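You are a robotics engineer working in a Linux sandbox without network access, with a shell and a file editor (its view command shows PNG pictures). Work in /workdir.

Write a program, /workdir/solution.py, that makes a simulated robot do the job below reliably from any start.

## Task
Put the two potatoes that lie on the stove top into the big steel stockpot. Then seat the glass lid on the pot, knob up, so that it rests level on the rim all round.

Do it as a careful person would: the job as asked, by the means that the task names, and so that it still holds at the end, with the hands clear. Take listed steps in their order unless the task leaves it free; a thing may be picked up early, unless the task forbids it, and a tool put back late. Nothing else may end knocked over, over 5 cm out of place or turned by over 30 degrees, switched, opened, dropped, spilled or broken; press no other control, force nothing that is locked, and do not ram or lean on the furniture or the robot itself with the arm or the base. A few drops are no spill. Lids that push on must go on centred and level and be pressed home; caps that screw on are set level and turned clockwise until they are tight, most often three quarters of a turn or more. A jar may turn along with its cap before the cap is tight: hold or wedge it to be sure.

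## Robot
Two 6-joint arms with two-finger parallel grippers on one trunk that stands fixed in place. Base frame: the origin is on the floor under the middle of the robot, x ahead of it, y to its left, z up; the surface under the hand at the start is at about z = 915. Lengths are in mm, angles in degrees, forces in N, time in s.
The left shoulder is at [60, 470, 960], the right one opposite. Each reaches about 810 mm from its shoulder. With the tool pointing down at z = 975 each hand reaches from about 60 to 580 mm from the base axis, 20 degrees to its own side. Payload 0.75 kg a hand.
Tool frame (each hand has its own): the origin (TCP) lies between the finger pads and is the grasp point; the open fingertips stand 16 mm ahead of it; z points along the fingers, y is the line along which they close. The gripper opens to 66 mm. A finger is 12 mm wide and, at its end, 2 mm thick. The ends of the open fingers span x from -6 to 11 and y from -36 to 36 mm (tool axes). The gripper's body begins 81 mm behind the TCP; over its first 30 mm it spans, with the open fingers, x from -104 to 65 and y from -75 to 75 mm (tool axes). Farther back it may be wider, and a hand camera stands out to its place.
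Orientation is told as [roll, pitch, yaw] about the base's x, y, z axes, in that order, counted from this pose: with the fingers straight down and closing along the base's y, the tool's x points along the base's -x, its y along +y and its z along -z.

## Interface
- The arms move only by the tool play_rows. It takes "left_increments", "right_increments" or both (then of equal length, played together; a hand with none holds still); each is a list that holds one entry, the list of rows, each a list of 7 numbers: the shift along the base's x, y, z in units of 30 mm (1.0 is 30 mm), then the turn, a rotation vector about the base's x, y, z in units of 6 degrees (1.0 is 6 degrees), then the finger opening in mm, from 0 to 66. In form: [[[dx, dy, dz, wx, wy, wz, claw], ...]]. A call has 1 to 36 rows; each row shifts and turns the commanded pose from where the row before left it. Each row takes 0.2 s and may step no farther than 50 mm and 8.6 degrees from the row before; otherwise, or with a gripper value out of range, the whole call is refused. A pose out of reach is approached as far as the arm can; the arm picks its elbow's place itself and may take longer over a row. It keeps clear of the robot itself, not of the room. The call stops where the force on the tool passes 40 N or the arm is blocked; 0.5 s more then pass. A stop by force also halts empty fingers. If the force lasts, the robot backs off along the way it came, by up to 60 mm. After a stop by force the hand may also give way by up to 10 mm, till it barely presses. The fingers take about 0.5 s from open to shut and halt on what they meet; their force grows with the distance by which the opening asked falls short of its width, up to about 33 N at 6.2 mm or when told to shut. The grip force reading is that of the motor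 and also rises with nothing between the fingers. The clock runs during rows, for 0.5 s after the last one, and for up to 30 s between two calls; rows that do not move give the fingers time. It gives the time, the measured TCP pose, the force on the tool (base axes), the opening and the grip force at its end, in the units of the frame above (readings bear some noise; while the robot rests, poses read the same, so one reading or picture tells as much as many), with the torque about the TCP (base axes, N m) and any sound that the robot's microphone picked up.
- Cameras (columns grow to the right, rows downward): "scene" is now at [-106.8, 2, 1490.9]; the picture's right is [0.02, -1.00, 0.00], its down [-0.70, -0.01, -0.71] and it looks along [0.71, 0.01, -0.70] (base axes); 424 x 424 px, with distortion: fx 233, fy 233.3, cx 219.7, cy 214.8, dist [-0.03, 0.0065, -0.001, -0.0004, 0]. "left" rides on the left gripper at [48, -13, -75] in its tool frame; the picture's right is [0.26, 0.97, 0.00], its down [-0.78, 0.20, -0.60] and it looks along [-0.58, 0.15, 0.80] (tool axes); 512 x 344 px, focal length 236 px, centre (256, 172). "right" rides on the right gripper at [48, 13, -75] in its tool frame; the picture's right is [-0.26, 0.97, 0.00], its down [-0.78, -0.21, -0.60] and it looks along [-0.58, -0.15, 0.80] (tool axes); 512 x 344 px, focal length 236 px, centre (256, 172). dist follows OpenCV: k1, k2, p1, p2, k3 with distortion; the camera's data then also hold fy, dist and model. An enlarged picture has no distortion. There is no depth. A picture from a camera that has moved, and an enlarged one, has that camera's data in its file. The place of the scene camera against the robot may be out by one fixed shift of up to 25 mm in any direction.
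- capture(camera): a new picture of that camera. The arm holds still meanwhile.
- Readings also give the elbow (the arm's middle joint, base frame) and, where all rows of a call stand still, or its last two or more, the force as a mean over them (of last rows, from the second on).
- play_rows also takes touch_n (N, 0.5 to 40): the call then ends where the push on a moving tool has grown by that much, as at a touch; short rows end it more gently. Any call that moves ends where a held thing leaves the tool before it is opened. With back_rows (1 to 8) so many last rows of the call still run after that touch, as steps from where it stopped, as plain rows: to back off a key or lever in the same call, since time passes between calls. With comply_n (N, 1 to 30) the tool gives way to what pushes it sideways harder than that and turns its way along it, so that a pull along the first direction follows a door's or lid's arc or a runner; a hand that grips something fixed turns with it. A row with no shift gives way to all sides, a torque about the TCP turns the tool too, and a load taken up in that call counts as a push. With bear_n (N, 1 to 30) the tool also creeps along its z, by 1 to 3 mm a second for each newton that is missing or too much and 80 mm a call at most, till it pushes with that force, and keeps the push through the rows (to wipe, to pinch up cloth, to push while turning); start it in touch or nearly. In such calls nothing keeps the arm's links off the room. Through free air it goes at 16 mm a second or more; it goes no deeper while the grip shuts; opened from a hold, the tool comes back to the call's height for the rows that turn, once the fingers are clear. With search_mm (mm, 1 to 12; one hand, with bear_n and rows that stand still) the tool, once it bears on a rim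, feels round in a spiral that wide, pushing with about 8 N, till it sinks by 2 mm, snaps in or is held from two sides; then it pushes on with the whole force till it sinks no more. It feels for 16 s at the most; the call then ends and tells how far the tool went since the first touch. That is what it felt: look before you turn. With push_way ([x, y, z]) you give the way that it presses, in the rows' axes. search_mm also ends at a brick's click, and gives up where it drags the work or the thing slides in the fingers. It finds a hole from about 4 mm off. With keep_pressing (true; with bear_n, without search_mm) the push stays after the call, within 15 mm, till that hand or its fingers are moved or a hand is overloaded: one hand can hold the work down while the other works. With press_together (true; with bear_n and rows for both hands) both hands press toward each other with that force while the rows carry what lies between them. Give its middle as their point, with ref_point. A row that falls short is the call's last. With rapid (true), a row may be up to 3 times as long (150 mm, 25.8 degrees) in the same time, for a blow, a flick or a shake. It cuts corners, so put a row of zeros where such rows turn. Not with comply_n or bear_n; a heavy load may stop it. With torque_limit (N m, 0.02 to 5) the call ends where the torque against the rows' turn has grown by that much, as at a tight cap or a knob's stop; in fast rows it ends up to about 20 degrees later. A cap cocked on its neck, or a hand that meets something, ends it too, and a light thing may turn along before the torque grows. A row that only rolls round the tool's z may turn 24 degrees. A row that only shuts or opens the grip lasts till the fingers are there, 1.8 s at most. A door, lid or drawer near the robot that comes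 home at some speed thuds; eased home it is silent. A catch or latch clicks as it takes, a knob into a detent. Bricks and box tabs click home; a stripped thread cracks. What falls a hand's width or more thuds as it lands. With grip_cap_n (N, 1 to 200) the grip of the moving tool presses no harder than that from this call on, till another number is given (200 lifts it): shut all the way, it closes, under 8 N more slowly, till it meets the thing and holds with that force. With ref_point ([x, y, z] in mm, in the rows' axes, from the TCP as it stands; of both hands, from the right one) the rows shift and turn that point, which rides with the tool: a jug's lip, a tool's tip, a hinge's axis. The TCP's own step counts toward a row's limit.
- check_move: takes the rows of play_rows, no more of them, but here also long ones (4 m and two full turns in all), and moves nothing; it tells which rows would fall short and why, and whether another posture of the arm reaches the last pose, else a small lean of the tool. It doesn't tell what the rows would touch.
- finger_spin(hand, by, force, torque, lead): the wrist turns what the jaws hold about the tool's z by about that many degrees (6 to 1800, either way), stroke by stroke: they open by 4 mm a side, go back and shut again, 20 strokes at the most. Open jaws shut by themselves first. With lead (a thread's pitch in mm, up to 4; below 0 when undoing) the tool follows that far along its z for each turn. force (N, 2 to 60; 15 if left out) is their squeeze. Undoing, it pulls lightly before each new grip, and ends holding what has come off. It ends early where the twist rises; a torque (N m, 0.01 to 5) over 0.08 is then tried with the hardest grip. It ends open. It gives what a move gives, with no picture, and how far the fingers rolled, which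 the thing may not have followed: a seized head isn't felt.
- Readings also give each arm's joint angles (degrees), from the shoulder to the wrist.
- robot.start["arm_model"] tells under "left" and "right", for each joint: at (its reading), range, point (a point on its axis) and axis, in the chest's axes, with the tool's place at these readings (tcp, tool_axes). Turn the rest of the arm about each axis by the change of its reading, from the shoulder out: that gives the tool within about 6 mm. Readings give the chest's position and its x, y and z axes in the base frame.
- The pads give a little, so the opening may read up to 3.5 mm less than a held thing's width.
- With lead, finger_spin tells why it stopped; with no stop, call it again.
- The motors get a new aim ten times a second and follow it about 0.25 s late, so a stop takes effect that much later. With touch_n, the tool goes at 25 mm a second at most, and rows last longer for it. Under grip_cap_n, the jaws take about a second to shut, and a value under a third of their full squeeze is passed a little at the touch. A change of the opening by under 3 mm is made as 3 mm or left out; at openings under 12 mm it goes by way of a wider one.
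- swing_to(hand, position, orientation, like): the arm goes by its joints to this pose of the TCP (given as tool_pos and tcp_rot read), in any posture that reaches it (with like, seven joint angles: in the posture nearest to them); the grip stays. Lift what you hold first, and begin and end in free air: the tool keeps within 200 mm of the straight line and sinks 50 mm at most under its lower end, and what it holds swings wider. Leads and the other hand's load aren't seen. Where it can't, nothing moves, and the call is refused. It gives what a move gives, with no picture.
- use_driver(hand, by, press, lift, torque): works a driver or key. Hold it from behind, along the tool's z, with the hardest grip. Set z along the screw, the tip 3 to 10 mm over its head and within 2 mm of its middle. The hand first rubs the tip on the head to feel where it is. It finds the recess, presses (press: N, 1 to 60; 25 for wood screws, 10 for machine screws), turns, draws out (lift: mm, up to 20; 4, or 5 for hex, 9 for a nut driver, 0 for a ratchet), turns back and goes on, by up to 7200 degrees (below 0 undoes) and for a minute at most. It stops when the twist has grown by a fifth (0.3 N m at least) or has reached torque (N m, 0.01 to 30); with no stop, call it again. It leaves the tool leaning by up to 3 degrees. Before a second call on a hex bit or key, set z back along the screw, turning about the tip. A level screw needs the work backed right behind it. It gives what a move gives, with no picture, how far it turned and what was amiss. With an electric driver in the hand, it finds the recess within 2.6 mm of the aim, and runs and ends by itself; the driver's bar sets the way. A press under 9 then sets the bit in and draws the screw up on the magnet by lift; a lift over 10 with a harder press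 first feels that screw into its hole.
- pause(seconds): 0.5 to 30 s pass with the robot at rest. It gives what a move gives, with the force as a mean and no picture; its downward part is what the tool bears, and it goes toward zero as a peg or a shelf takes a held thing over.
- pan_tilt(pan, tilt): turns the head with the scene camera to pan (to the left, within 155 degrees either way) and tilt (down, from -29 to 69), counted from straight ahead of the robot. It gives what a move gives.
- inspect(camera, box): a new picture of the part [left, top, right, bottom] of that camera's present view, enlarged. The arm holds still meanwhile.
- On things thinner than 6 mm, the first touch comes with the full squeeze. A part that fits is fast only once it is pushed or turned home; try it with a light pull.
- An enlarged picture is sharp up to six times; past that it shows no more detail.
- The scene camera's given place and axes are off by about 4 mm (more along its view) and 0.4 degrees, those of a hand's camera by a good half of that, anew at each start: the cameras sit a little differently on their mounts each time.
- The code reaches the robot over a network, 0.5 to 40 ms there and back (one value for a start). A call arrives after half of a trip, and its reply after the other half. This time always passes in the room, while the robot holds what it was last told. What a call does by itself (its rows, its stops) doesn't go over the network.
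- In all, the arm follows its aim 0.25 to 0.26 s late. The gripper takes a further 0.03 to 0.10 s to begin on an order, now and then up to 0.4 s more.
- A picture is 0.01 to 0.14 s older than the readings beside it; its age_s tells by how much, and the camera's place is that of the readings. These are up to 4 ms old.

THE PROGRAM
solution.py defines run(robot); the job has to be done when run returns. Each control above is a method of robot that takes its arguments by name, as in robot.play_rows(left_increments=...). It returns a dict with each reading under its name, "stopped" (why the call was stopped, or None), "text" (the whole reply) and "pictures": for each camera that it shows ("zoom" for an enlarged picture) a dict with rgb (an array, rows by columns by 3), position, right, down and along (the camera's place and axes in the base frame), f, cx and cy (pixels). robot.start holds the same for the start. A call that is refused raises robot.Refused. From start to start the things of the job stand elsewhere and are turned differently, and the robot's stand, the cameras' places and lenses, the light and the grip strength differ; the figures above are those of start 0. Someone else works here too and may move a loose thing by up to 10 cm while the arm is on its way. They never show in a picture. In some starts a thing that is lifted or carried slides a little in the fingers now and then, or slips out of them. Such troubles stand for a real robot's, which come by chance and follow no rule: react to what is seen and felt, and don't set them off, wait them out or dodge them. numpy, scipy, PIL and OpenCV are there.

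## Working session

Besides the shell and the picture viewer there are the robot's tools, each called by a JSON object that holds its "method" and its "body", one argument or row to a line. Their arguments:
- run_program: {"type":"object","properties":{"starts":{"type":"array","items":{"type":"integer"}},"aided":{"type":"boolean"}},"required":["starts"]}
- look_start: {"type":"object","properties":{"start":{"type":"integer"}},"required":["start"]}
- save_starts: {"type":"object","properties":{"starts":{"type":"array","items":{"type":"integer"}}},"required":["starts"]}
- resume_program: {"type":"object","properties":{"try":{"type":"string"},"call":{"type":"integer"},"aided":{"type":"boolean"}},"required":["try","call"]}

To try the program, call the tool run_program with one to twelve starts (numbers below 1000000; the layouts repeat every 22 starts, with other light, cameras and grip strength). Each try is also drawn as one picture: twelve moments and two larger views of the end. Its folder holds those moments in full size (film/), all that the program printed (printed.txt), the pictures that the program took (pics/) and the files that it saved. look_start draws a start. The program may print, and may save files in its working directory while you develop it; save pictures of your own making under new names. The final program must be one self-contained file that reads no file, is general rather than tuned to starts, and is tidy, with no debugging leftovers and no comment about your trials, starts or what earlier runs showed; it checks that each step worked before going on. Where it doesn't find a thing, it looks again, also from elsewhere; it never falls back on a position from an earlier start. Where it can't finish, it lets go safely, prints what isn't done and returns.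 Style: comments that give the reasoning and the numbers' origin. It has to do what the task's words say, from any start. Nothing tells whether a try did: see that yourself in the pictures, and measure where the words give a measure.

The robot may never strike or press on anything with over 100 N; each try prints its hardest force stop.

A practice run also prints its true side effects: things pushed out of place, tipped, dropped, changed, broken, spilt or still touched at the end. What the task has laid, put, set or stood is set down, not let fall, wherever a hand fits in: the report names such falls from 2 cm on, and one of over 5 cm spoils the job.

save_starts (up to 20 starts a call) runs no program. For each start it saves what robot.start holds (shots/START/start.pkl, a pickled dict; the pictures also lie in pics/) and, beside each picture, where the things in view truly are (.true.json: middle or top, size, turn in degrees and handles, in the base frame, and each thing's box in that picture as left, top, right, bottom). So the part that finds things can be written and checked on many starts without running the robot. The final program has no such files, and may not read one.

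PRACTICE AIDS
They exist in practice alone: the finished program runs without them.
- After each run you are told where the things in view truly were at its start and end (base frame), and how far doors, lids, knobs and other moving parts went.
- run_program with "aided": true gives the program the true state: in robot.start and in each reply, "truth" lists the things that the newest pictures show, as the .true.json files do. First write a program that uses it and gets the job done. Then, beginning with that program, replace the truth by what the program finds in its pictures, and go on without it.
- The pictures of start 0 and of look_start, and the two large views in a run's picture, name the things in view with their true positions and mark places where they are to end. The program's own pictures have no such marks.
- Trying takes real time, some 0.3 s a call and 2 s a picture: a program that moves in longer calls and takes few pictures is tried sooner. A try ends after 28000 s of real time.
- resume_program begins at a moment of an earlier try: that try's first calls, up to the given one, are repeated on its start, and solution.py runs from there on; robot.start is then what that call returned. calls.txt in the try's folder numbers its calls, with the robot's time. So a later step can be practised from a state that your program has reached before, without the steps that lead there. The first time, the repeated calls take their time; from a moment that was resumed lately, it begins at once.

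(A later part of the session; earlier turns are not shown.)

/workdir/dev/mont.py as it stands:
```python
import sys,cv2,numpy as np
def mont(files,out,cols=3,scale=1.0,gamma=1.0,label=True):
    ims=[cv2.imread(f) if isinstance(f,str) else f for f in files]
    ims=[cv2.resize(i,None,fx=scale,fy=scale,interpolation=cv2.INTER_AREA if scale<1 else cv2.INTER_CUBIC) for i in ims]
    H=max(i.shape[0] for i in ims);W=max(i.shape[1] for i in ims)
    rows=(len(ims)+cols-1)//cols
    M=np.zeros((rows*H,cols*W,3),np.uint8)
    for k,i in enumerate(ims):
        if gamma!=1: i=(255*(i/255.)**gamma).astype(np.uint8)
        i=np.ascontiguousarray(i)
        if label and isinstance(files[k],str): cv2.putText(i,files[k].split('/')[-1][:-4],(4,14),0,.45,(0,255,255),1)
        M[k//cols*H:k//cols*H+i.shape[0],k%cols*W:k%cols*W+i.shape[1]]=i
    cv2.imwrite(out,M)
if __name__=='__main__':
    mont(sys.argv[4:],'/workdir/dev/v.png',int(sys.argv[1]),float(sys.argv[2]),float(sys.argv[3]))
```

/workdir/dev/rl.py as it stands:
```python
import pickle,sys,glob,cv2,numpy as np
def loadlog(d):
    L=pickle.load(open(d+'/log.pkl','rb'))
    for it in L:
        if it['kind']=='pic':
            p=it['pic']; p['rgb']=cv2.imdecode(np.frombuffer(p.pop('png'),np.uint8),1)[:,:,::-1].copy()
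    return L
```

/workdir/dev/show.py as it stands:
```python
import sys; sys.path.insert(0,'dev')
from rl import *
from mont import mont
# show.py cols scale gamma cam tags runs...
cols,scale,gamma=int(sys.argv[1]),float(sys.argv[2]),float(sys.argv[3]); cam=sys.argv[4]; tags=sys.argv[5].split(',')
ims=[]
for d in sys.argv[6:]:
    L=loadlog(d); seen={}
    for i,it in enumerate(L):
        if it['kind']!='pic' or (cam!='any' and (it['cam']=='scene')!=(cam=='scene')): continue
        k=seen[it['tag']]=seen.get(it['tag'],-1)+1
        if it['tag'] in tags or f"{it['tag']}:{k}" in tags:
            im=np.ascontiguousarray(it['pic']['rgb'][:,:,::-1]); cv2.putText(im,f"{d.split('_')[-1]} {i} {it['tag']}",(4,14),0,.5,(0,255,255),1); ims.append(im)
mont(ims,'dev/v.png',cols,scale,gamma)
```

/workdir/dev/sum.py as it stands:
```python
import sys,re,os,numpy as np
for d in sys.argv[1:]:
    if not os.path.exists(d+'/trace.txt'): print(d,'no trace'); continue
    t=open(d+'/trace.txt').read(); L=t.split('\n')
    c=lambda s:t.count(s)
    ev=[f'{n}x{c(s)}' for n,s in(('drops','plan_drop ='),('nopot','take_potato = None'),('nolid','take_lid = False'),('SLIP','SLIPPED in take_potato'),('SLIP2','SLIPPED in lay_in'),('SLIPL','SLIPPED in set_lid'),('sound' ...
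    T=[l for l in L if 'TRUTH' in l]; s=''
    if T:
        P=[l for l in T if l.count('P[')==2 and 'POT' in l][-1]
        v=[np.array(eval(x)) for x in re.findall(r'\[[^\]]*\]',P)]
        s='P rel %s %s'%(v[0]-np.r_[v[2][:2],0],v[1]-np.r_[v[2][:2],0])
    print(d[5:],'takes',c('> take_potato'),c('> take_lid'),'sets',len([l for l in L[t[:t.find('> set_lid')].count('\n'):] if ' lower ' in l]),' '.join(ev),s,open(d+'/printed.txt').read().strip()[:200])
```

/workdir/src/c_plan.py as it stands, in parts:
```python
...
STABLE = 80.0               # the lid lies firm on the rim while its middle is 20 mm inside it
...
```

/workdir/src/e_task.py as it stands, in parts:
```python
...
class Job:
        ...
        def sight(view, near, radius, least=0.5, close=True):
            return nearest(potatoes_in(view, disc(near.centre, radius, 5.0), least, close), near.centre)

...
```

{"method": "run_program", "body": {
  "starts": [9,1,3,11,15,18,17,6,5,16],
  "aided": true
}}

```text
start 9: the program ran to its end; ended at 203 s after 179 calls; force stops 0; side effects: potato was dropped, not set down; potato was let fall 15 cm into its place; picture: runs/018_start9/film.png
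truly, at the start (base frame, mm): potato middle [477.0, -351.0, 936.0], turned 114.0 degrees; stockpot middle [465.0, -73.0, 978.0], turned -179.0 degrees; potato middle [328.0, -283.0, 939.0], turned -166.0 degrees; stockpot lid middle [412.0, 224.0, 940.0], turned 171.0 degrees; oven mitt middle [480.0, -515.0, 943.0]; utensil unit top drawer middle [500.0, 529.0, 805.0], slid to 0.0 (shut 0.0, open 400.0)
truly, at the end (base frame, mm): stockpot middle [465.0, -73.0, 978.0], turned -179.0 degrees; stockpot lid middle [465.0, -73.0, 1065.0], turned 151.0 degrees; oven mitt middle [480.0, -515.0, 943.0]; utensil unit top drawer middle [500.0, 529.0, 805.0], slid to 0.0 (shut 0.0, open 400.0)
truly, parts that move: utensil unit top drawer slides from 0 (shut) to 400 (open) mm: 0 at the start, 0 to 0 on the way, 0 at the end; oven door turns from 0 (shut) to 88 (open) degrees: -0 at the start, -0 to -0 on the way, -0 at the end; oven knob turns from 0 (shut) to 300 (open) degrees: 0 at the start, 0 to 0 on the way, 0 at the end; back right burner knob turns from 0 (shut) to 270 (open) degrees: 0 at the start, 0 to 0 on the way, 0 at the end; back left burner knob turns from 0 (shut) to 270 (open) degrees: 0 at the start, 0 to 0 on the way, 0 at the end; microwave door turns from 0 (shut) to 88 (open) degrees: 0 at the start, 0 to 0 on the way, 0 at the end; front right burner knob turns from 0 (shut) to 270 (open) degrees: 0 at the start, 0 to 0 on the way, 0 at the end; front left burner knob turns from 0 (shut) to 270 (open) degrees: 0 at the start, 0 to 0 on the way, 0 at the end

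start 1: the program ran to its end; ended at 179 s after 165 calls; force stops 6, the hardest at 40 N; side effects: potato was dropped, not set down; potato was let fall 12 cm into its place; picture: runs/018_start1/film.png
truly, at the start (base frame, mm): potato middle [590.0, -261.0, 936.0], turned -98.0 degrees; stockpot middle [593.0, -43.0, 978.0], turned -1.0 degrees; potato middle [377.0, -157.0, 939.0], turned -151.0 degrees; stockpot lid middle [458.0, 262.0, 940.0], turned 153.0 degrees; oven mitt middle [530.0, -465.0, 943.0]; vent fan button middle [587.0, -315.0, 1432.0], slid to -0.0 (shut 0.0, open 3.0); utensil unit top drawer middle [550.0, 579.0, 805.0], slid to 0.0 (shut 0.0, open 400.0)
truly, at the end (base frame, mm): stockpot middle [593.0, -42.0, 978.0], turned -1.0 degrees; stockpot lid middle [593.0, -42.0, 1065.0], turned 131.0 degrees; oven mitt middle [530.0, -465.0, 943.0]; vent fan button middle [587.0, -315.0, 1432.0], slid to -0.0 (shut 0.0, open 3.0); cooktop light button middle [587.0, -253.0, 1432.0], slid to -0.0 (shut 0.0, open 3.0)
truly, parts that move: vent fan button slides from 0 (shut) to 3 (open) mm: -0 at the start, -0 to -0 on the way, -0 at the end; utensil unit top drawer slides from 0 (shut) to 400 (open) mm: 0 at the start, 0 to 0 on the way, 0 at the end; cooktop light button slides from 0 (shut) to 3 (open) mm: -0 at the start, -0 to -0 on the way, -0 at the end; oven door turns from 0 (shut) to 88 (open) degrees: -0 at the start, -0 to -0 on the way, -0 at the end; oven knob turns from 0 (shut) to 300 (open) degrees: 0 at the start, 0 to 0 on the way, 0 at the end; back right burner knob turns from 0 (shut) to 270 (open) degrees: 0 at the start, 0 to 0 on the way, 0 at the end; front right burner knob turns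 from 0 (shut) to 270 (open) degrees: 0 at the start, 0 to 0 on the way, 0 at the end; back left burner knob turns from 0 (shut) to 270 (open) degrees: 0 at the start, 0 to 0 on the way, 0 at the end

start 3: the program ran to its end; ended at 246 s after 231 calls; force stops 2, the hardest at 40 N; side effects: potato was dropped, not set down; potato was let fall 14 cm into its place; picture: runs/018_start3/film.png
truly, at the start (base frame, mm): potato middle [412.0, -304.0, 936.0], turned -103.0 degrees; stockpot middle [594.0, -50.0, 978.0], turned 176.0 degrees; potato middle [305.0, -229.0, 939.0], turned -120.0 degrees; stockpot lid middle [524.0, 208.0, 940.0], turned -172.0 degrees; cooktop light button middle [537.0, -303.0, 1432.0], slid to -0.0 (shut 0.0, open 3.0); vent fan button middle [537.0, -365.0, 1432.0], slid to -0.0 (shut 0.0, open 3.0); microwave start button middle [537.0, -303.0, 1497.0], slid to -0.0 (shut 0.0, open 3.0); microwave stop button middle [537.0, -365.0, 1497.0], slid to -0.0 (shut 0.0, open 3.0); utensil unit top drawer middle [500.0, 529.0, 805.0], slid to 0.0 (shut 0.0, open 400.0)
truly, at the end (base frame, mm): stockpot middle [594.0, -50.0, 978.0], turned 176.0 degrees; stockpot lid middle [594.0, -51.0, 1065.0], turned 169.0 degrees; oven mitt middle [480.0, -515.0, 943.0]; vent fan button middle [537.0, -365.0, 1432.0], slid to -0.0 (shut 0.0, open 3.0); cooktop light button middle [537.0, -303.0, 1432.0], slid to -0.0 (shut 0.0, open 3.0); microwave stop button middle [537.0, -365.0, 1497.0], slid to -0.0 (shut 0.0, open 3.0); microwave start button middle [537.0, -303.0, 1497.0], slid to -0.0 (shut 0.0, open 3.0); utensil unit top drawer middle [500.0, 529.0, 805.0], slid to 0.0 (shut 0.0, open 400.0)
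truly, parts that move: cooktop light button slides from 0 (shut) to 3 (open) mm: -0 at the start, -0 to -0 on the way, -0 at the end; vent fan button slides from 0 (shut) to 3 (open) mm: -0 at the start, -0 to -0 on the way, -0 at the end; microwave start button slides from 0 (shut) to 3 (open) mm: -0 at the start, -0 to -0 on the way, -0 at the end; microwave stop button slides from 0 (shut) to 3 (open) mm: -0 at the start, -0 to -0 on the way, -0 at the end; utensil unit top drawer slides from 0 (shut) to 400 (open) mm: 0 at the start, 0 to 0 on the way, 0 at the end; oven door turns from 0 (shut) to 88 (open) degrees: -0 at the start, -0 to -0 on the way, -0 at the end; oven knob turns from 0 (shut) to 300 (open) degrees: 0 at the start, 0 to 0 on the way, 0 at the end; back left burner knob turns from 0 (shut) to 270 (open) degrees: 0 at the start, 0 to 0 on the way, 0 at the end

start 11: the program ran to its end; ended at 219 s after 200 calls; force stops 0; side effects: none; picture: runs/018_start11/film.png
truly, at the start (base frame, mm): potato middle [545.0, -308.0, 936.0], turned 162.0 degrees; stockpot middle [500.0, -37.0, 978.0], turned 90.0 degrees; potato middle [418.0, -244.0, 939.0], turned -25.0 degrees; stockpot lid middle [480.0, 203.0, 940.0], turned 0.0 degrees; oven mitt middle [530.0, -515.0, 943.0]; vent fan button middle [587.0, -365.0, 1432.0], slid to -0.0 (shut 0.0, open 3.0); cooktop light button middle [587.0, -303.0, 1432.0], slid to -0.0 (shut 0.0, open 3.0); utensil unit top drawer middle [550.0, 529.0, 805.0], slid to 0.0 (shut 0.0, open 400.0)
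truly, at the end (base frame, mm): stockpot middle [501.0, -36.0, 978.0], turned 90.0 degrees; stockpot lid middle [500.0, -38.0, 1065.0], turned -18.0 degrees; oven mitt middle [530.0, -515.0, 943.0]; vent fan button middle [587.0, -365.0, 1432.0], slid to -0.0 (shut 0.0, open 3.0); cooktop light button middle [587.0, -303.0, 1432.0], slid to -0.0 (shut 0.0, open 3.0)
truly, parts that move: vent fan button slides from 0 (shut) to 3 (open) mm: -0 at the start, -0 to -0 on the way, -0 at the end; cooktop light button slides from 0 (shut) to 3 (open) mm: -0 at the start, -0 to -0 on the way, -0 at the end; utensil unit top drawer slides from 0 (shut) to 400 (open) mm: 0 at the start, 0 to 0 on the way, 0 at the end; microwave start button slides from 0 (shut) to 3 (open) mm: -0 at the start, -0 to -0 on the way, -0 at the end; microwave stop button slides from 0 (shut) to 3 (open) mm: -0 at the start, -0 to -0 on the way, -0 at the end; oven door turns from 0 (shut) to 88 (open) degrees: -0 at the start, -0 to -0 on the way, -0 at the end; oven knob turns from 0 (shut) to 300 (open) degrees: 0 at the start, 0 to 0 on the way, 0 at the end; back left burner knob turns from 0 (shut) to 270 (open) degrees: 0 at the start, 0 to 0 on the way, 0 at the end

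start 15: the program ran to its end; ended at 174 s after 158 calls; force stops 0; side effects: potato is still touched; potato was dropped, not set down; potato was let fall 23 cm into its place; picture: runs/018_start15/film.png
truly, at the start (base frame, mm): potato middle [619.0, -228.0, 936.0], turned -2.0 degrees; stockpot middle [447.0, -29.0, 978.0], turned 159.0 degrees; potato middle [423.0, -272.0, 939.0], turned 59.0 degrees; stockpot lid middle [525.0, 279.0, 940.0], turned 93.0 degrees; oven mitt middle [480.0, -465.0, 943.0]; vent fan button middle [537.0, -315.0, 1432.0], slid to -0.0 (shut 0.0, open 3.0); utensil unit top drawer middle [500.0, 579.0, 805.0], slid to 0.0 (shut 0.0, open 400.0); cooktop light button middle [537.0, -253.0, 1432.0], slid to -0.0 (shut 0.0, open 3.0); microwave stop button middle [537.0, -315.0, 1497.0], slid to -0.0 (shut 0.0, open 3.0)
truly, at the end (base frame, mm): potato middle [107.0, -147.0, 853.0], turned 30.0 degrees; stockpot middle [447.0, -29.0, 978.0], turned 159.0 degrees; stockpot lid middle [446.0, -29.0, 1065.0], turned 63.0 degrees; oven mitt middle [480.0, -465.0, 943.0]; vent fan button middle [537.0, -315.0, 1432.0], slid to -0.0 (shut 0.0, open 3.0); cooktop light button middle [537.0, -253.0, 1432.0], slid to -0.0 (shut 0.0, open 3.0); microwave stop button middle [537.0, -315.0, 1497.0], slid to -0.0 (shut 0.0, open 3.0)
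truly, parts that move: vent fan button slides from 0 (shut) to 3 (open) mm: -0 at the start, -0 to -0 on the way, -0 at the end; utensil unit top drawer slides from 0 (shut) to 400 (open) mm: 0 at the start, 0 to 0 on the way, 0 at the end; cooktop light button slides from 0 (shut) to 3 (open) mm: -0 at the start, -0 to -0 on the way, -0 at the end; microwave stop button slides from 0 (shut) to 3 (open) mm: -0 at the start, -0 to -0 on the way, -0 at the end; microwave start button slides from 0 (shut) to 3 (open) mm: -0 at the start, -0 to -0 on the way, -0 at the end; front right burner knob turns from 0 (shut) to 270 (open) degrees: 0 at the start, 0 to 0 on the way, 0 at the end; back right burner knob turns from 0 (shut) to 270 (open) degrees: 0 at the start, 0 to 0 on the way, 0 at the end; oven knob turns from 0 (shut) to 300 (open) degrees: 0 at the start, 0 to 0 on the way, 0 at the end

start 18: the program ran to its end; ended at 49 s after 33 calls; force stops 0; side effects: none; picture: runs/018_start18/film.png
truly, at the start (base frame, mm): potato middle [581.0, -278.0, 936.0], turned -2.0 degrees; stockpot middle [438.0, -46.0, 978.0], turned 7.0 degrees; potato middle [399.0, -325.0, 939.0], turned -94.0 degrees; stockpot lid middle [479.0, 223.0, 940.0], turned -78.0 degrees; cooktop light button middle [537.0, -303.0, 1432.0], slid to -0.0 (shut 0.0, open 3.0); vent fan button middle [537.0, -365.0, 1432.0], slid to -0.0 (shut 0.0, open 3.0); microwave start button middle [537.0, -303.0, 1497.0], slid to -0.0 (shut 0.0, open 3.0); microwave stop button middle [537.0, -365.0, 1497.0], slid to -0.0 (shut 0.0, open 3.0); utensil unit top drawer middle [500.0, 529.0, 805.0], slid to 0.0 (shut 0.0, open 400.0)
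truly, at the end (base frame, mm): potato middle [581.0, -278.0, 936.0], turned -2.0 degrees; stockpot middle [438.0, -46.0, 978.0], turned 7.0 degrees; potato middle [400.0, -324.0, 939.0], turned -94.0 degrees; stockpot lid middle [479.0, 223.0, 940.0], turned -78.0 degrees; oven mitt middle [480.0, -515.0, 943.0]; vent fan button middle [537.0, -365.0, 1432.0], slid to -0.0 (shut 0.0, open 3.0); cooktop light button middle [537.0, -303.0, 1432.0], slid to -0.0 (shut 0.0, open 3.0); microwave stop button middle [537.0, -365.0, 1497.0], slid to -0.0 (shut 0.0, open 3.0); microwave start button middle [537.0, -303.0, 1497.0], slid to -0.0 (shut 0.0, open 3.0); utensil unit top drawer middle [500.0, 529.0, 805.0], slid to 0.0 (shut 0.0, open 400.0)
truly, parts that move: cooktop light button slides from 0 (shut) to 3 (open) mm: -0 at the start, -0 to -0 on the way, -0 at the end; vent fan button slides from 0 (shut) to 3 (open) mm: -0 at the start, -0 to -0 on the way, -0 at the end; microwave start button slides from 0 (shut) to 3 (open) mm: -0 at the start, -0 to -0 on the way, -0 at the end; microwave stop button slides from 0 (shut) to 3 (open) mm: -0 at the start, -0 to -0 on the way, -0 at the end; utensil unit top drawer slides from 0 (shut) to 400 (open) mm: 0 at the start, 0 to 0 on the way, 0 at the end; front right burner knob turns from 0 (shut) to 270 (open) degrees: 0 at the start, 0 to 0 on the way, 0 at the end; back right burner knob turns from 0 (shut) to 270 (open) degrees: 0 at the start, 0 to 0 on the way, 0 at the end; oven knob turns from 0 (shut) to 300 (open) degrees: 0 at the start, 0 to 0 on the way, 0 at the end
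Not done: put the potatoes into the pot and seat the lid (injected).

start 17: the program ran to its end; ended at 127 s after 106 calls; force stops 0; side effects: none; picture: runs/018_start17/film.png
truly, at the start (base frame, mm): potato middle [427.0, -257.0, 936.0], turned -118.0 degrees; stockpot middle [391.0, -10.0, 978.0], turned 176.0 degrees; potato middle [311.0, -265.0, 939.0], turned -102.0 degrees; stockpot lid middle [454.0, 243.0, 940.0], turned 3.0 degrees; oven mitt middle [480.0, -465.0, 943.0]; vent fan button middle [537.0, -315.0, 1432.0], slid to -0.0 (shut 0.0, open 3.0); utensil unit top drawer middle [500.0, 579.0, 805.0], slid to 0.0 (shut 0.0, open 400.0); cooktop light button middle [537.0, -253.0, 1432.0], slid to -0.0 (shut 0.0, open 3.0)
truly, at the end (base frame, mm): potato middle [383.0, 46.0, 941.0], turned -48.0 degrees; stockpot middle [391.0, -10.0, 978.0], turned 176.0 degrees; potato middle [449.0, 3.0, 945.0], turned -154.0 degrees; stockpot lid middle [458.0, 242.0, 940.0], turned 4.0 degrees; oven mitt middle [480.0, -465.0, 943.0]; vent fan button middle [537.0, -315.0, 1432.0], slid to -0.0 (shut 0.0, open 3.0); cooktop light button middle [537.0, -253.0, 1432.0], slid to -0.0 (shut 0.0, open 3.0)
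truly, parts that move: vent fan button slides from 0 (shut) to 3 (open) mm: -0 at the start, -0 to -0 on the way, -0 at the end; utensil unit top drawer slides from 0 (shut) to 400 (open) mm: 0 at the start, 0 to 0 on the way, 0 at the end; cooktop light button slides from 0 (shut) to 3 (open) mm: -0 at the start, -0 to -0 on the way, -0 at the end; oven door turns from 0 (shut) to 88 (open) degrees: -0 at the start, -0 to -0 on the way, -0 at the end; oven knob turns from 0 (shut) to 300 (open) degrees: 0 at the start, 0 to 0 on the way, 0 at the end; back right burner knob turns from 0 (shut) to 270 (open) degrees: 0 at the start, 0 to 0 on the way, 0 at the end; back left burner knob turns from 0 (shut) to 270 (open) degrees: 0 at the start, 0 to 0 on the way, 0 at the end; front right burner knob turns from 0 (shut) to 270 (open) degrees: 0 at the start, 0 to 0 on the way, 0 at the end
Not done: seat the lid (injected).

start 6: the program ran to its end; ended at 615 s after 560 calls; force stops 13, the hardest at 40 N; side effects: none; picture: runs/018_start6/film.png
truly, at the start (base frame, mm): potato middle [660.0, -302.0, 936.0], turned 47.0 degrees; stockpot middle [569.0, -30.0, 978.0], turned 90.0 degrees; potato middle [485.0, -268.0, 939.0], turned 150.0 degrees; stockpot lid middle [570.0, 266.0, 940.0], turned 104.0 degrees; oven mitt middle [630.0, -465.0, 943.0]
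truly, at the end (base frame, mm): potato middle [623.0, -55.0, 941.0], turned 53.0 degrees; stockpot middle [573.0, -29.0, 978.0], turned 90.0 degrees; potato middle [596.0, 36.0, 944.0], turned -169.0 degrees; stockpot lid middle [583.0, 269.0, 940.0], turned 108.0 degrees
truly, parts that move: vent fan button slides from 0 (shut) to 3 (open) mm: -0 at the start, -0 to -0 on the way, -0 at the end; cooktop light button slides from 0 (shut) to 3 (open) mm: -0 at the start, -0 to -0 on the way, -0 at the end; microwave stop button slides from 0 (shut) to 3 (open) mm: -0 at the start, -0 to -0 on the way, -0 at the end; microwave start button slides from 0 (shut) to 3 (open) mm: -0 at the start, -0 to -0 on the way, -0 at the end; oven knob turns from 0 (shut) to 300 (open) degrees: 0 at the start, 0 to 0 on the way, 0 at the end; back left burner knob turns from 0 (shut) to 270 (open) degrees: 0 at the start, 0 to 0 on the way, 0 at the end; back right burner knob turns from 0 (shut) to 270 (open) degrees: 0 at the start, 0 to 0 on the way, 0 at the end; microwave turntable turns from 0 (shut) to 360 (open) degrees: 0 at the start, 0 to 0 on the way, 0 at the end
Not done: seat the lid (the lid won't stay in the middle of the rim).

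start 5: the program ran to its end; ended at 558 s after 503 calls; force stops 0; side effects: none; picture: runs/018_start5/film.png
truly, at the start (base frame, mm): potato middle [485.0, -324.0, 936.0], turned -88.0 degrees; stockpot middle [491.0, -122.0, 978.0], turned 1.0 degrees; potato middle [331.0, -353.0, 939.0], turned 116.0 degrees; stockpot lid middle [400.0, 210.0, 940.0], turned 76.0 degrees; cooktop light button middle [537.0, -303.0, 1432.0], slid to -0.0 (shut 0.0, open 3.0); vent fan button middle [537.0, -365.0, 1432.0], slid to -0.0 (shut 0.0, open 3.0); microwave start button middle [537.0, -303.0, 1497.0], slid to -0.0 (shut 0.0, open 3.0); microwave stop button middle [537.0, -365.0, 1497.0], slid to -0.0 (shut 0.0, open 3.0); utensil unit top drawer middle [500.0, 529.0, 805.0], slid to 0.0 (shut 0.0, open 400.0); oven mitt middle [480.0, -515.0, 943.0]
truly, at the end (base frame, mm): potato middle [500.0, -71.0, 941.0], turned -83.0 degrees; stockpot middle [491.0, -119.0, 978.0], turned 2.0 degrees; potato middle [545.0, -138.0, 944.0], turned 0.0 degrees; stockpot lid middle [485.0, 131.0, 940.0], turned 74.0 degrees; oven mitt middle [480.0, -515.0, 943.0]; vent fan button middle [537.0, -365.0, 1432.0], slid to -0.0 (shut 0.0, open 3.0); cooktop light button middle [537.0, -303.0, 1432.0], slid to -0.0 (shut 0.0, open 3.0); microwave stop button middle [537.0, -365.0, 1497.0], slid to -0.0 (shut 0.0, open 3.0); microwave start button middle [537.0, -303.0, 1497.0], slid to -0.0 (shut 0.0, open 3.0)
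truly, parts that move: cooktop light button slides from 0 (shut) to 3 (open) mm: -0 at the start, -0 to -0 on the way, -0 at the end; vent fan button slides from 0 (shut) to 3 (open) mm: -0 at the start, -0 to -0 on the way, -0 at the end; microwave start button slides from 0 (shut) to 3 (open) mm: -0 at the start, -0 to -0 on the way, -0 at the end; microwave stop button slides from 0 (shut) to 3 (open) mm: -0 at the start, -0 to -0 on the way, -0 at the end; utensil unit top drawer slides from 0 (shut) to 400 (open) mm: 0 at the start, 0 to 0 on the way, 0 at the end; oven knob turns from 0 (shut) to 300 (open) degrees: 0 at the start, 0 to 0 on the way, 0 at the end; back right burner knob turns from 0 (shut) to 270 (open) degrees: 0 at the start, 0 to 0 on the way, 0 at the end; front right burner knob turns from 0 (shut) to 270 (open) degrees: 0 at the start, 0 to 0 on the way, 0 at the end
Not done: seat the lid (the lid won't stay in the middle of the rim).

start 16: the program ran to its end; ended at 144 s after 117 calls; force stops 0; side effects: potato on the floor; picture: runs/018_start16/film.png
truly, at the start (base frame, mm): potato middle [593.0, -261.0, 936.0], turned 65.0 degrees; stockpot middle [541.0, -30.0, 978.0], turned 90.0 degrees; potato middle [382.0, -158.0, 939.0], turned -179.0 degrees; stockpot lid middle [521.0, 210.0, 940.0], turned 0.0 degrees; oven mitt middle [530.0, -465.0, 943.0]; vent fan button middle [587.0, -315.0, 1432.0], slid to -0.0 (shut 0.0, open 3.0); utensil unit top drawer middle [550.0, 579.0, 805.0], slid to 0.0 (shut 0.0, open 400.0)
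truly, at the end (base frame, mm): stockpot middle [543.0, -28.0, 978.0], turned 90.0 degrees; potato middle [606.0, -20.0, 945.0], turned -114.0 degrees; stockpot lid middle [521.0, 210.0, 940.0], turned 0.0 degrees; oven mitt middle [530.0, -465.0, 943.0]; vent fan button middle [587.0, -315.0, 1432.0], slid to -0.0 (shut 0.0, open 3.0)
truly, parts that move: vent fan button slides from 0 (shut) to 3 (open) mm: -0 at the start, -0 to -0 on the way, -0 at the end; utensil unit top drawer slides from 0 (shut) to 400 (open) mm: 0 at the start, 0 to 0 on the way, 0 at the end; cooktop light button slides from 0 (shut) to 3 (open) mm: -0 at the start, -0 to -0 on the way, -0 at the end; oven door turns from 0 (shut) to 88 (open) degrees: -0 at the start, -0 to -0 on the way, -0 at the end; oven knob turns from 0 (shut) to 300 (open) degrees: 0 at the start, 0 to 0 on the way, 0 at the end; back right burner knob turns from 0 (shut) to 270 (open) degrees: 0 at the start, 0 to 0 on the way, 0 at the end; back left burner knob turns from 0 (shut) to 270 (open) degrees: 0 at the start, 0 to 0 on the way, 0 at the end; front right burner knob turns from 0 (shut) to 270 (open) degrees: 0 at the start, 0 to 0 on the way, 0 at the end
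Not done: put the potatoes into the pot and seat the lid (no other potato is to be seen).
```

```bash
cd /workdir
python dev/sum.py runs/018*; for s in 5 6; do echo == $s; sed -n '/> find_lid/,$p' runs/018_start$s/trace.txt | grep -E "plan_lid = \(|free_spot|take_lid \(|hand_on|find_lid =" | uniq | cut -c1-150 | awk 'length<150' | grep -v "plan_lid" | head -14; done; sed -n '/> find_lid/,$p' runs/018_start5/trace.txt | grep -B3 "> take_lid" | grep -E "plan_lid|take_lid" | head -9
```

```text
018_start1 takes 2 2 sets 3 dropsx3 SLIP2x1 stopx6 P rel [ 31  65 944] [ 47   2 941] 
018_start11 takes 3 2 sets 3 dropsx3 SLIP2x1 P rel [ -5  57 945] [ 59   8 948] 
018_start15 takes 2 1 sets 4 dropsx2 SLIP2x1 P rel [ 53   6 944] [-340 -118  853] 
018_start16 takes 3 0 sets 0 dropsx3 SLIP2x2 letgox1 P rel [ 63   8 945] [-431 -586   21] Not done: put the potatoes into the pot and seat the lid (no other potato is to be seen).
018_start17 takes 2 1 sets 1 dropsx2 putbackx1 letgox1 P rel [ 58  13 945] [ -8  56 941] Not done: seat the lid (injected).
018_start18 takes 1 0 sets 0 dropsx1 putbackx1 letgox1 P rel [ -39 -279  939] [ 143 -232  936] Not done: put the potatoes into the pot and seat the lid (injected).
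018_start3 takes 3 2 sets 3 dropsx2 SLIP2x1 stopx2 P rel [ 25  69 944] [-19  -5 941] 
018_start5 takes 2 14 sets 11 dropsx2 nolidx1 SLIPLx2 stopx2 handonx12 putbackx12 letgox1 P rel [ 54 -19 944] [  9  48 941] Not done: seat the lid (the lid won't stay in the middle of the rim).
018_start6 takes 2 14 sets 14 dropsx3 stopx13 handonx14 putbackx14 letgox1 P rel [ 23  65 944] [ 50 -26 941] Not done: seat the lid (the lid won't stay in the middle of the rim).
018_start9 takes 4 2 sets 3 dropsx2 SLIPx2 SLIP2x1 P rel [  3  58 946] [ 16 -24 941] 
== 5
  81   94.8 find_lid = [401.5 209.9 915. ]
  83   94.8 > take_lid (, left, [401.5 209.9 915. ], 46.00)
  92  108.7 find_lid = [456.7 137.6 915. ]
  94  108.7 > take_lid (, left, [456.7 137.6 915. ], 50.00)
 112  127.1  > hand_on (, left, 50.00, 51.20)
 112  127.1   free_spot = None
 127  145.8 find_lid = [455.6 145.7 915. ]
 129  145.8 > take_lid (, left, [455.6 145.7 915. ], 50.00)
 142  160.7  > hand_on (, left, 50.00, 51.20)
 142  160.7   free_spot = None
 155  177.5 find_lid = [457.7 145.6 915. ]
 157  177.5 > take_lid (, left, [457.7 145.6 915. ], 50.00)
 172  193.9  > hand_on (, left, 50.00, 49.90)
 172  193.9   free_spot = None
== 6
 120  129.7 find_lid = [580.1 267.5 915. ]
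 122  129.7 > take_lid (, left, [580.1 267.5 915. ], 52.00)
 138  146.3  > hand_on (, left, 52.00, 38.20)
 138  146.3   free_spot = None
 152  164.0 find_lid = [569.5 255.5 915. ]
 154  164.0 > take_lid (, left, [569.5 255.5 915. ], 52.00)
 168  179.5  > hand_on (, left, 52.00, 35.90)
 168  179.5   free_spot = None
 182  197.5 find_lid = [570.1 256.1 915. ]
 184  197.5 > take_lid (, left, [570.1 256.1 915. ], 52.00)
 199  213.7  > hand_on (, left, 52.00, 37.30)
 199  213.7   free_spot = None
 212  231.3 find_lid = [571.1 253.9 915. ]
 214  231.3 > take_lid (, left, [571.1 253.9 915. ], 52.00)
  83   94.8 plan_lid = None
  83   94.8 plan_lid = (82.20, 46.00)
  83   94.8 > take_lid (, left, [401.5 209.9 915. ], 46.00)
  94  108.7 plan_lid = None
  94  108.7 plan_lid = (66.68, 50.00)
  94  108.7 > take_lid (, left, [456.7 137.6 915. ], 50.00)
 129  145.8 plan_lid = None
 129  145.8 plan_lid = (58.70, 50.00)
 129  145.8 > take_lid (, left, [455.6 145.7 915. ], 50.00)
```

```bash
cd /workdir; for s in 1 3 9 11; do echo == $s; grep -E "INJECT|count_potatoes \(|potatoes_in|TRUTH|find_potatoes =" runs/018_start$s/trace.txt | grep -A5 INJECT | cut -c1-190 | head -14; done; python dev/show.py 4 0.7 0.8 hand look_into_pot runs/018_start1 runs/018_start3 runs/018_start9 runs/018_start11
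```

```text
== 1
  23   22.6  INJECT drop at [ 534.   -77.4 1090.3]
  26   26.7 > count_potatoes (, True)
  28   29.8      TRUTH P[625, 21, 944] P[590, -261, 936] POT[593, -42, 978] LID[458, 262, 940]
  28   29.8  potatoes_in = (Potato([635.1  42.7 944.5] 144 0.85))
  32   32.8  potatoes_in = (Potato([ 584. -252.  939.] 80 0.78))
  32   32.8 find_potatoes = True
== 3
 130  131.3  INJECT drop at [ 533.9  -88.  1101.1]
 133  135.5 > count_potatoes (, True)
 135  138.8      TRUTH P[619, 19, 944] P[575, -55, 941] POT[594, -50, 978] LID[524, 208, 940]
 135  138.8  potatoes_in = (Potato([623.3  44.  944.5] 174 0.78))
 139  142.2  potatoes_in = ()
 142  148.6  potatoes_in = (Potato([820.5  64.  939. ] 170 0.70), Potato([619.5  51.  939. ] 0 0.62), Potato([570.5 140.  939. ] 57 0.60))
== 9
  22   16.1  INJECT drop at [ 331.6 -280.5  996.7]
  25   20.3 > count_potatoes (, True)
  27   23.0      TRUTH P[327, -284, 939] P[477, -351, 936] POT[465, -73, 978] LID[412, 224, 940]
  27   23.0  potatoes_in = ()
  31   25.8  potatoes_in = (Potato([ 330.5 -281.   939. ] 183 0.83), Potato([ 472. -343.  939.] 105 0.81))
  31   25.8 find_potatoes = True
--
  44   39.0  INJECT drop at [ 330.7 -282.1  997.6]
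  47   43.2 > count_potatoes (, True)
  49   46.0      TRUTH P[326, -286, 939] P[477, -351, 936] POT[465, -73, 978] LID[412, 224, 940]
  49   46.0  potatoes_in = ()
  53   48.6  potatoes_in = (Potato([ 330. -283.  939.] 183 0.83), Potato([ 473. -343.  939.] 105 0.81))
  53   48.6 find_potatoes = True
--
== 11
  26   29.5  INJECT drop at [ 422.3 -113.1 1106. ]
  29   33.9 > count_potatoes (, True)
  31   36.8      TRUTH P[334, -90, 938] P[545, -308, 936] POT[500, -37, 978] LID[480, 203, 940]
  31   36.8  potatoes_in = ()
  35   39.7  potatoes_in = (Potato([332.5 -92.5 939. ] 98 0.83), Potato([ 539. -310.  939.] 158 0.79))
  35   39.7 find_potatoes = True
```

View /workdir/dev/v.png

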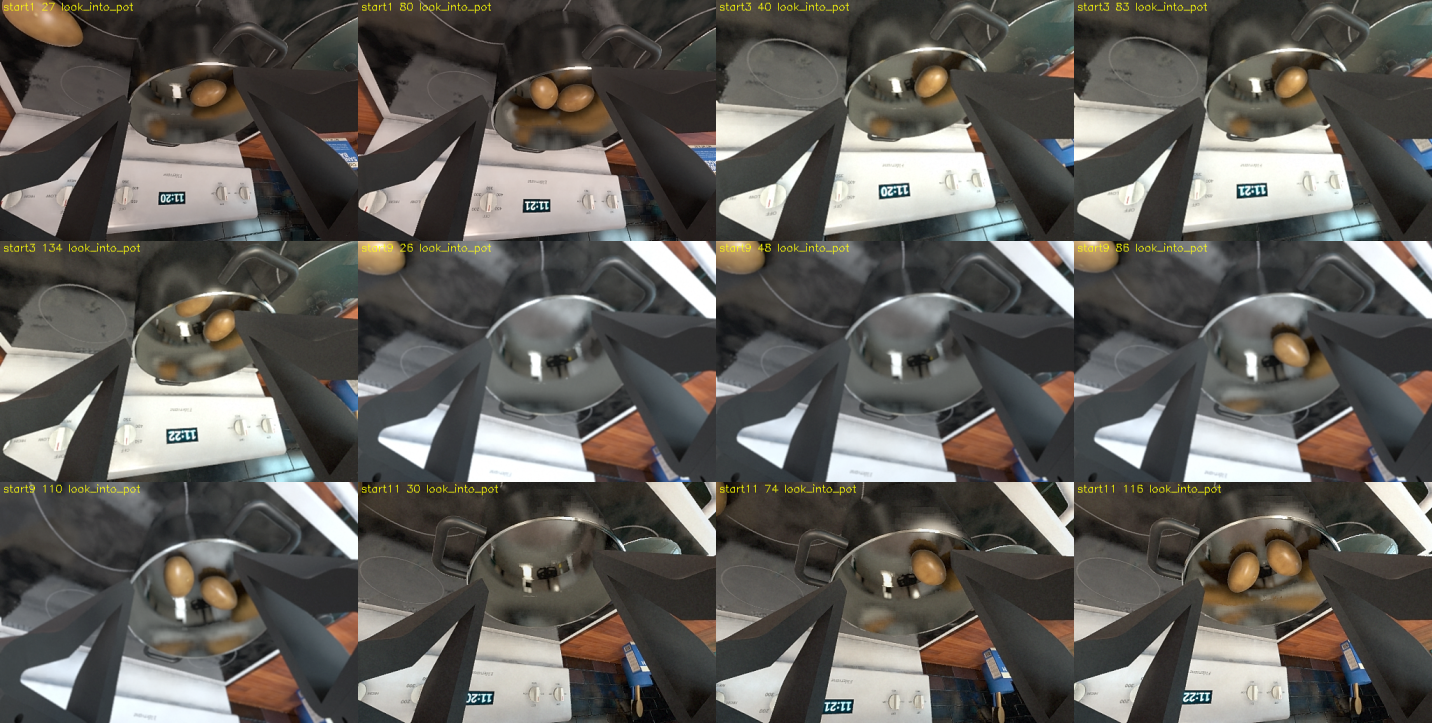

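```bash
cd /workdir; awk '$1>=44 && $1<=83' runs/018_start3/trace.txt | cut -c1-200; awk '$1>=135 && $1<=175' runs/018_start3/trace.txt | grep -v "reach" | cut -c1-230; python dev/show.py 4 0.7 0.8 hand views,take_potato:4,take_potato:5,take_potato:6,take_potato:7,take_potato:8,take_potato:9,take_potato:10 runs/018_start3
```

```text
  44   47.1  fit_pot = (Pot([ 592.2  -44.2 1040.1] 176), 0.84)
  44   47.1  fit_level = ([ 592.2  -44.3 1040. ], 0.81)
  44   47.1 > find_potatoes ()
  45   47.1  potatoes_in = (Potato([ 409.  -299.5  939. ] 72 0.78))
  45   47.1 find_potatoes = True
  45   47.1 plan_pick = ([ 409.  -299.5 1110.    -0.     0.    46. ], [ 409.  -299.5  943.    -0.     0.    46. ])
  45   47.1 > take_potato (, right, Potato([ 409.  -299.5  939. ] 72 0.78))
  45   47.1  plan_pick = ([ 409.  -299.5 1110.    -0.     0.    46. ], [ 409.  -299.5  943.    -0.     0.    46. ])
  51   54.9  reach r [ 409.  -299.5 1110.    -0.     0.    46. ] -> False off [ 0.1 -0.8 12.5] op 66.0
  52   54.9  potatoes_in = (Potato([ 409.  -298.5  939. ] 75 0.95))
  53   54.9  potatoes_in = (Potato([ 414.4 -296.7  943.5] 80 0.92))
  53   54.9  align (, [5.4 1.8 4.5])= None
  53   54.9  plan_pick = ([ 414.4 -296.7 1110.    -0.     0.    53.4], [ 414.4 -296.7  947.5   -0.     0.    53.4])
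  59   60.1  reach r [ 414.4 -296.7 1110.    -0.     0.    53.4] -> False off [-0.3  0.3 11.6] op 66.0
  63   64.2  reach r [ 414.4 -296.7 1028.7    0.     0.    53.4] -> False off [-2.7 -1.4  0.3] op 66.0
  64   64.2  potatoes_in = (Potato([ 413.  -300.1  939.1] 80 0.94))
  68   67.9  reach r [ 413.  -300.1  983.2    0.     0.    53.8] -> False off [-3.7 -1.7  0.1] op 66.0
  69   67.9  potatoes_in = (Potato([ 412.3 -302.   937.8] 78 0.94))
  73   72.3  reach r [ 412.3 -302.   941.8    0.     0.    54. ] -> False off [-0.  -1.  20.8] op 66.0
  74   72.3      TRUTH P[620, 18, 944] P[410, -305, 936] POT[594, -50, 978] LID[524, 208, 940]
  74   72.3  potatoes_in = (Potato([ 411.5 -303.2  939.1] 78 0.93))
  75   74.0  grip False 0.0
  76   75.3  release = None
  77   77.6  reach r [ 411.5 -303.2 1110.    -0.     0.    54.1] -> True off [ 7.4  0.8 -0.1] op 66.0
  77   77.6 > count_potatoes (, False)
  83   85.8  reach r [ 480.3 -135.8 1125.    24.     0.     0. ] -> False off [1.9 0.  8.3] op 66.0
 135  138.8      TRUTH P[619, 19, 944] P[575, -55, 941] POT[594, -50, 978] LID[524, 208, 940]
 135  138.8  potatoes_in = (Potato([623.3  44.  944.5] 174 0.78))
 136  142.2 > find_pot ()
 138  142.2  fit_pot = (Pot([ 594.4  -47.9 1040.3] 176), 0.84)
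 138  142.2  fit_level = ([ 594.7  -48.1 1040. ], 0.80)
 138  142.2 > find_potatoes ()
 139  142.2  potatoes_in = ()
 142  148.6  potatoes_in = (Potato([820.5  64.  939. ] 170 0.70), Potato([619.5  51.  939. ] 0 0.62), Potato([570.5 140.  939. ] 57 0.60))
 145  155.0  potatoes_in = ()
 148  158.5  potatoes_in = ()
 151  162.9  potatoes_in = ()
 154  167.3  potatoes_in = ()
 155  167.3  potatoes_in = ()
 155  167.3 find_potatoes = False
 155  167.3 > find_lid ()
 156  167.3  fit_level = ([ 599.2  -48.8 1040. ], 0.31)
 156  167.3  fit_level = ([ 597.8  -46.8 1083. ], 0.28)
 156  167.3  fit_level = ([ 594.9  -51.5 1040. ], 0.33)
 156  167.3  fit_lid = None
 158  167.3  fit_level = ([524.5 209.6 915. ], 0.72)
 158  167.3  fit_level = ([525.2 209.8 958. ], 1.06)
 158  167.3  fit_level = ([524.1 209.4 915. ], 1.06)
 158  167.3  fit_lid = [524.5 209.6 915. ]
 158  167.3 find_lid = [524.5 209.6 915. ]
 158  167.3 > find_pot ()
 160  167.3  fit_pot = (Pot([ 594.4  -47.8 1040.3] 176), 0.84)
 160  167.3  fit_level = ([ 594.7  -47.8 1040. ], 0.81)
 160  167.3 plan_lid = None
 160  167.3 plan_lid = (82.53, 50.00)
 160  167.3 > take_lid (, left, [524.5 209.6 915. ], 50.00)
 166  177.1  fit_level = ([524.1 209.3 915. ], 0.92)
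 167  177.1  fit_knob = ([526.2 222.7 958.7], 1.07)
 170  179.5  fit_knob = ([526.6 226.  960.3], 1.03)
 172  180.9  fit_knob = ([526.1 227.7 961.2], 0.97)
 173  182.4  grip True 40.5
 173  182.4  align (, [ 2.  18.5 46.2])= None
 173  182.4 take_lid = True
 173  182.4 > set_lid (, left, 50.00, 915.00)
```

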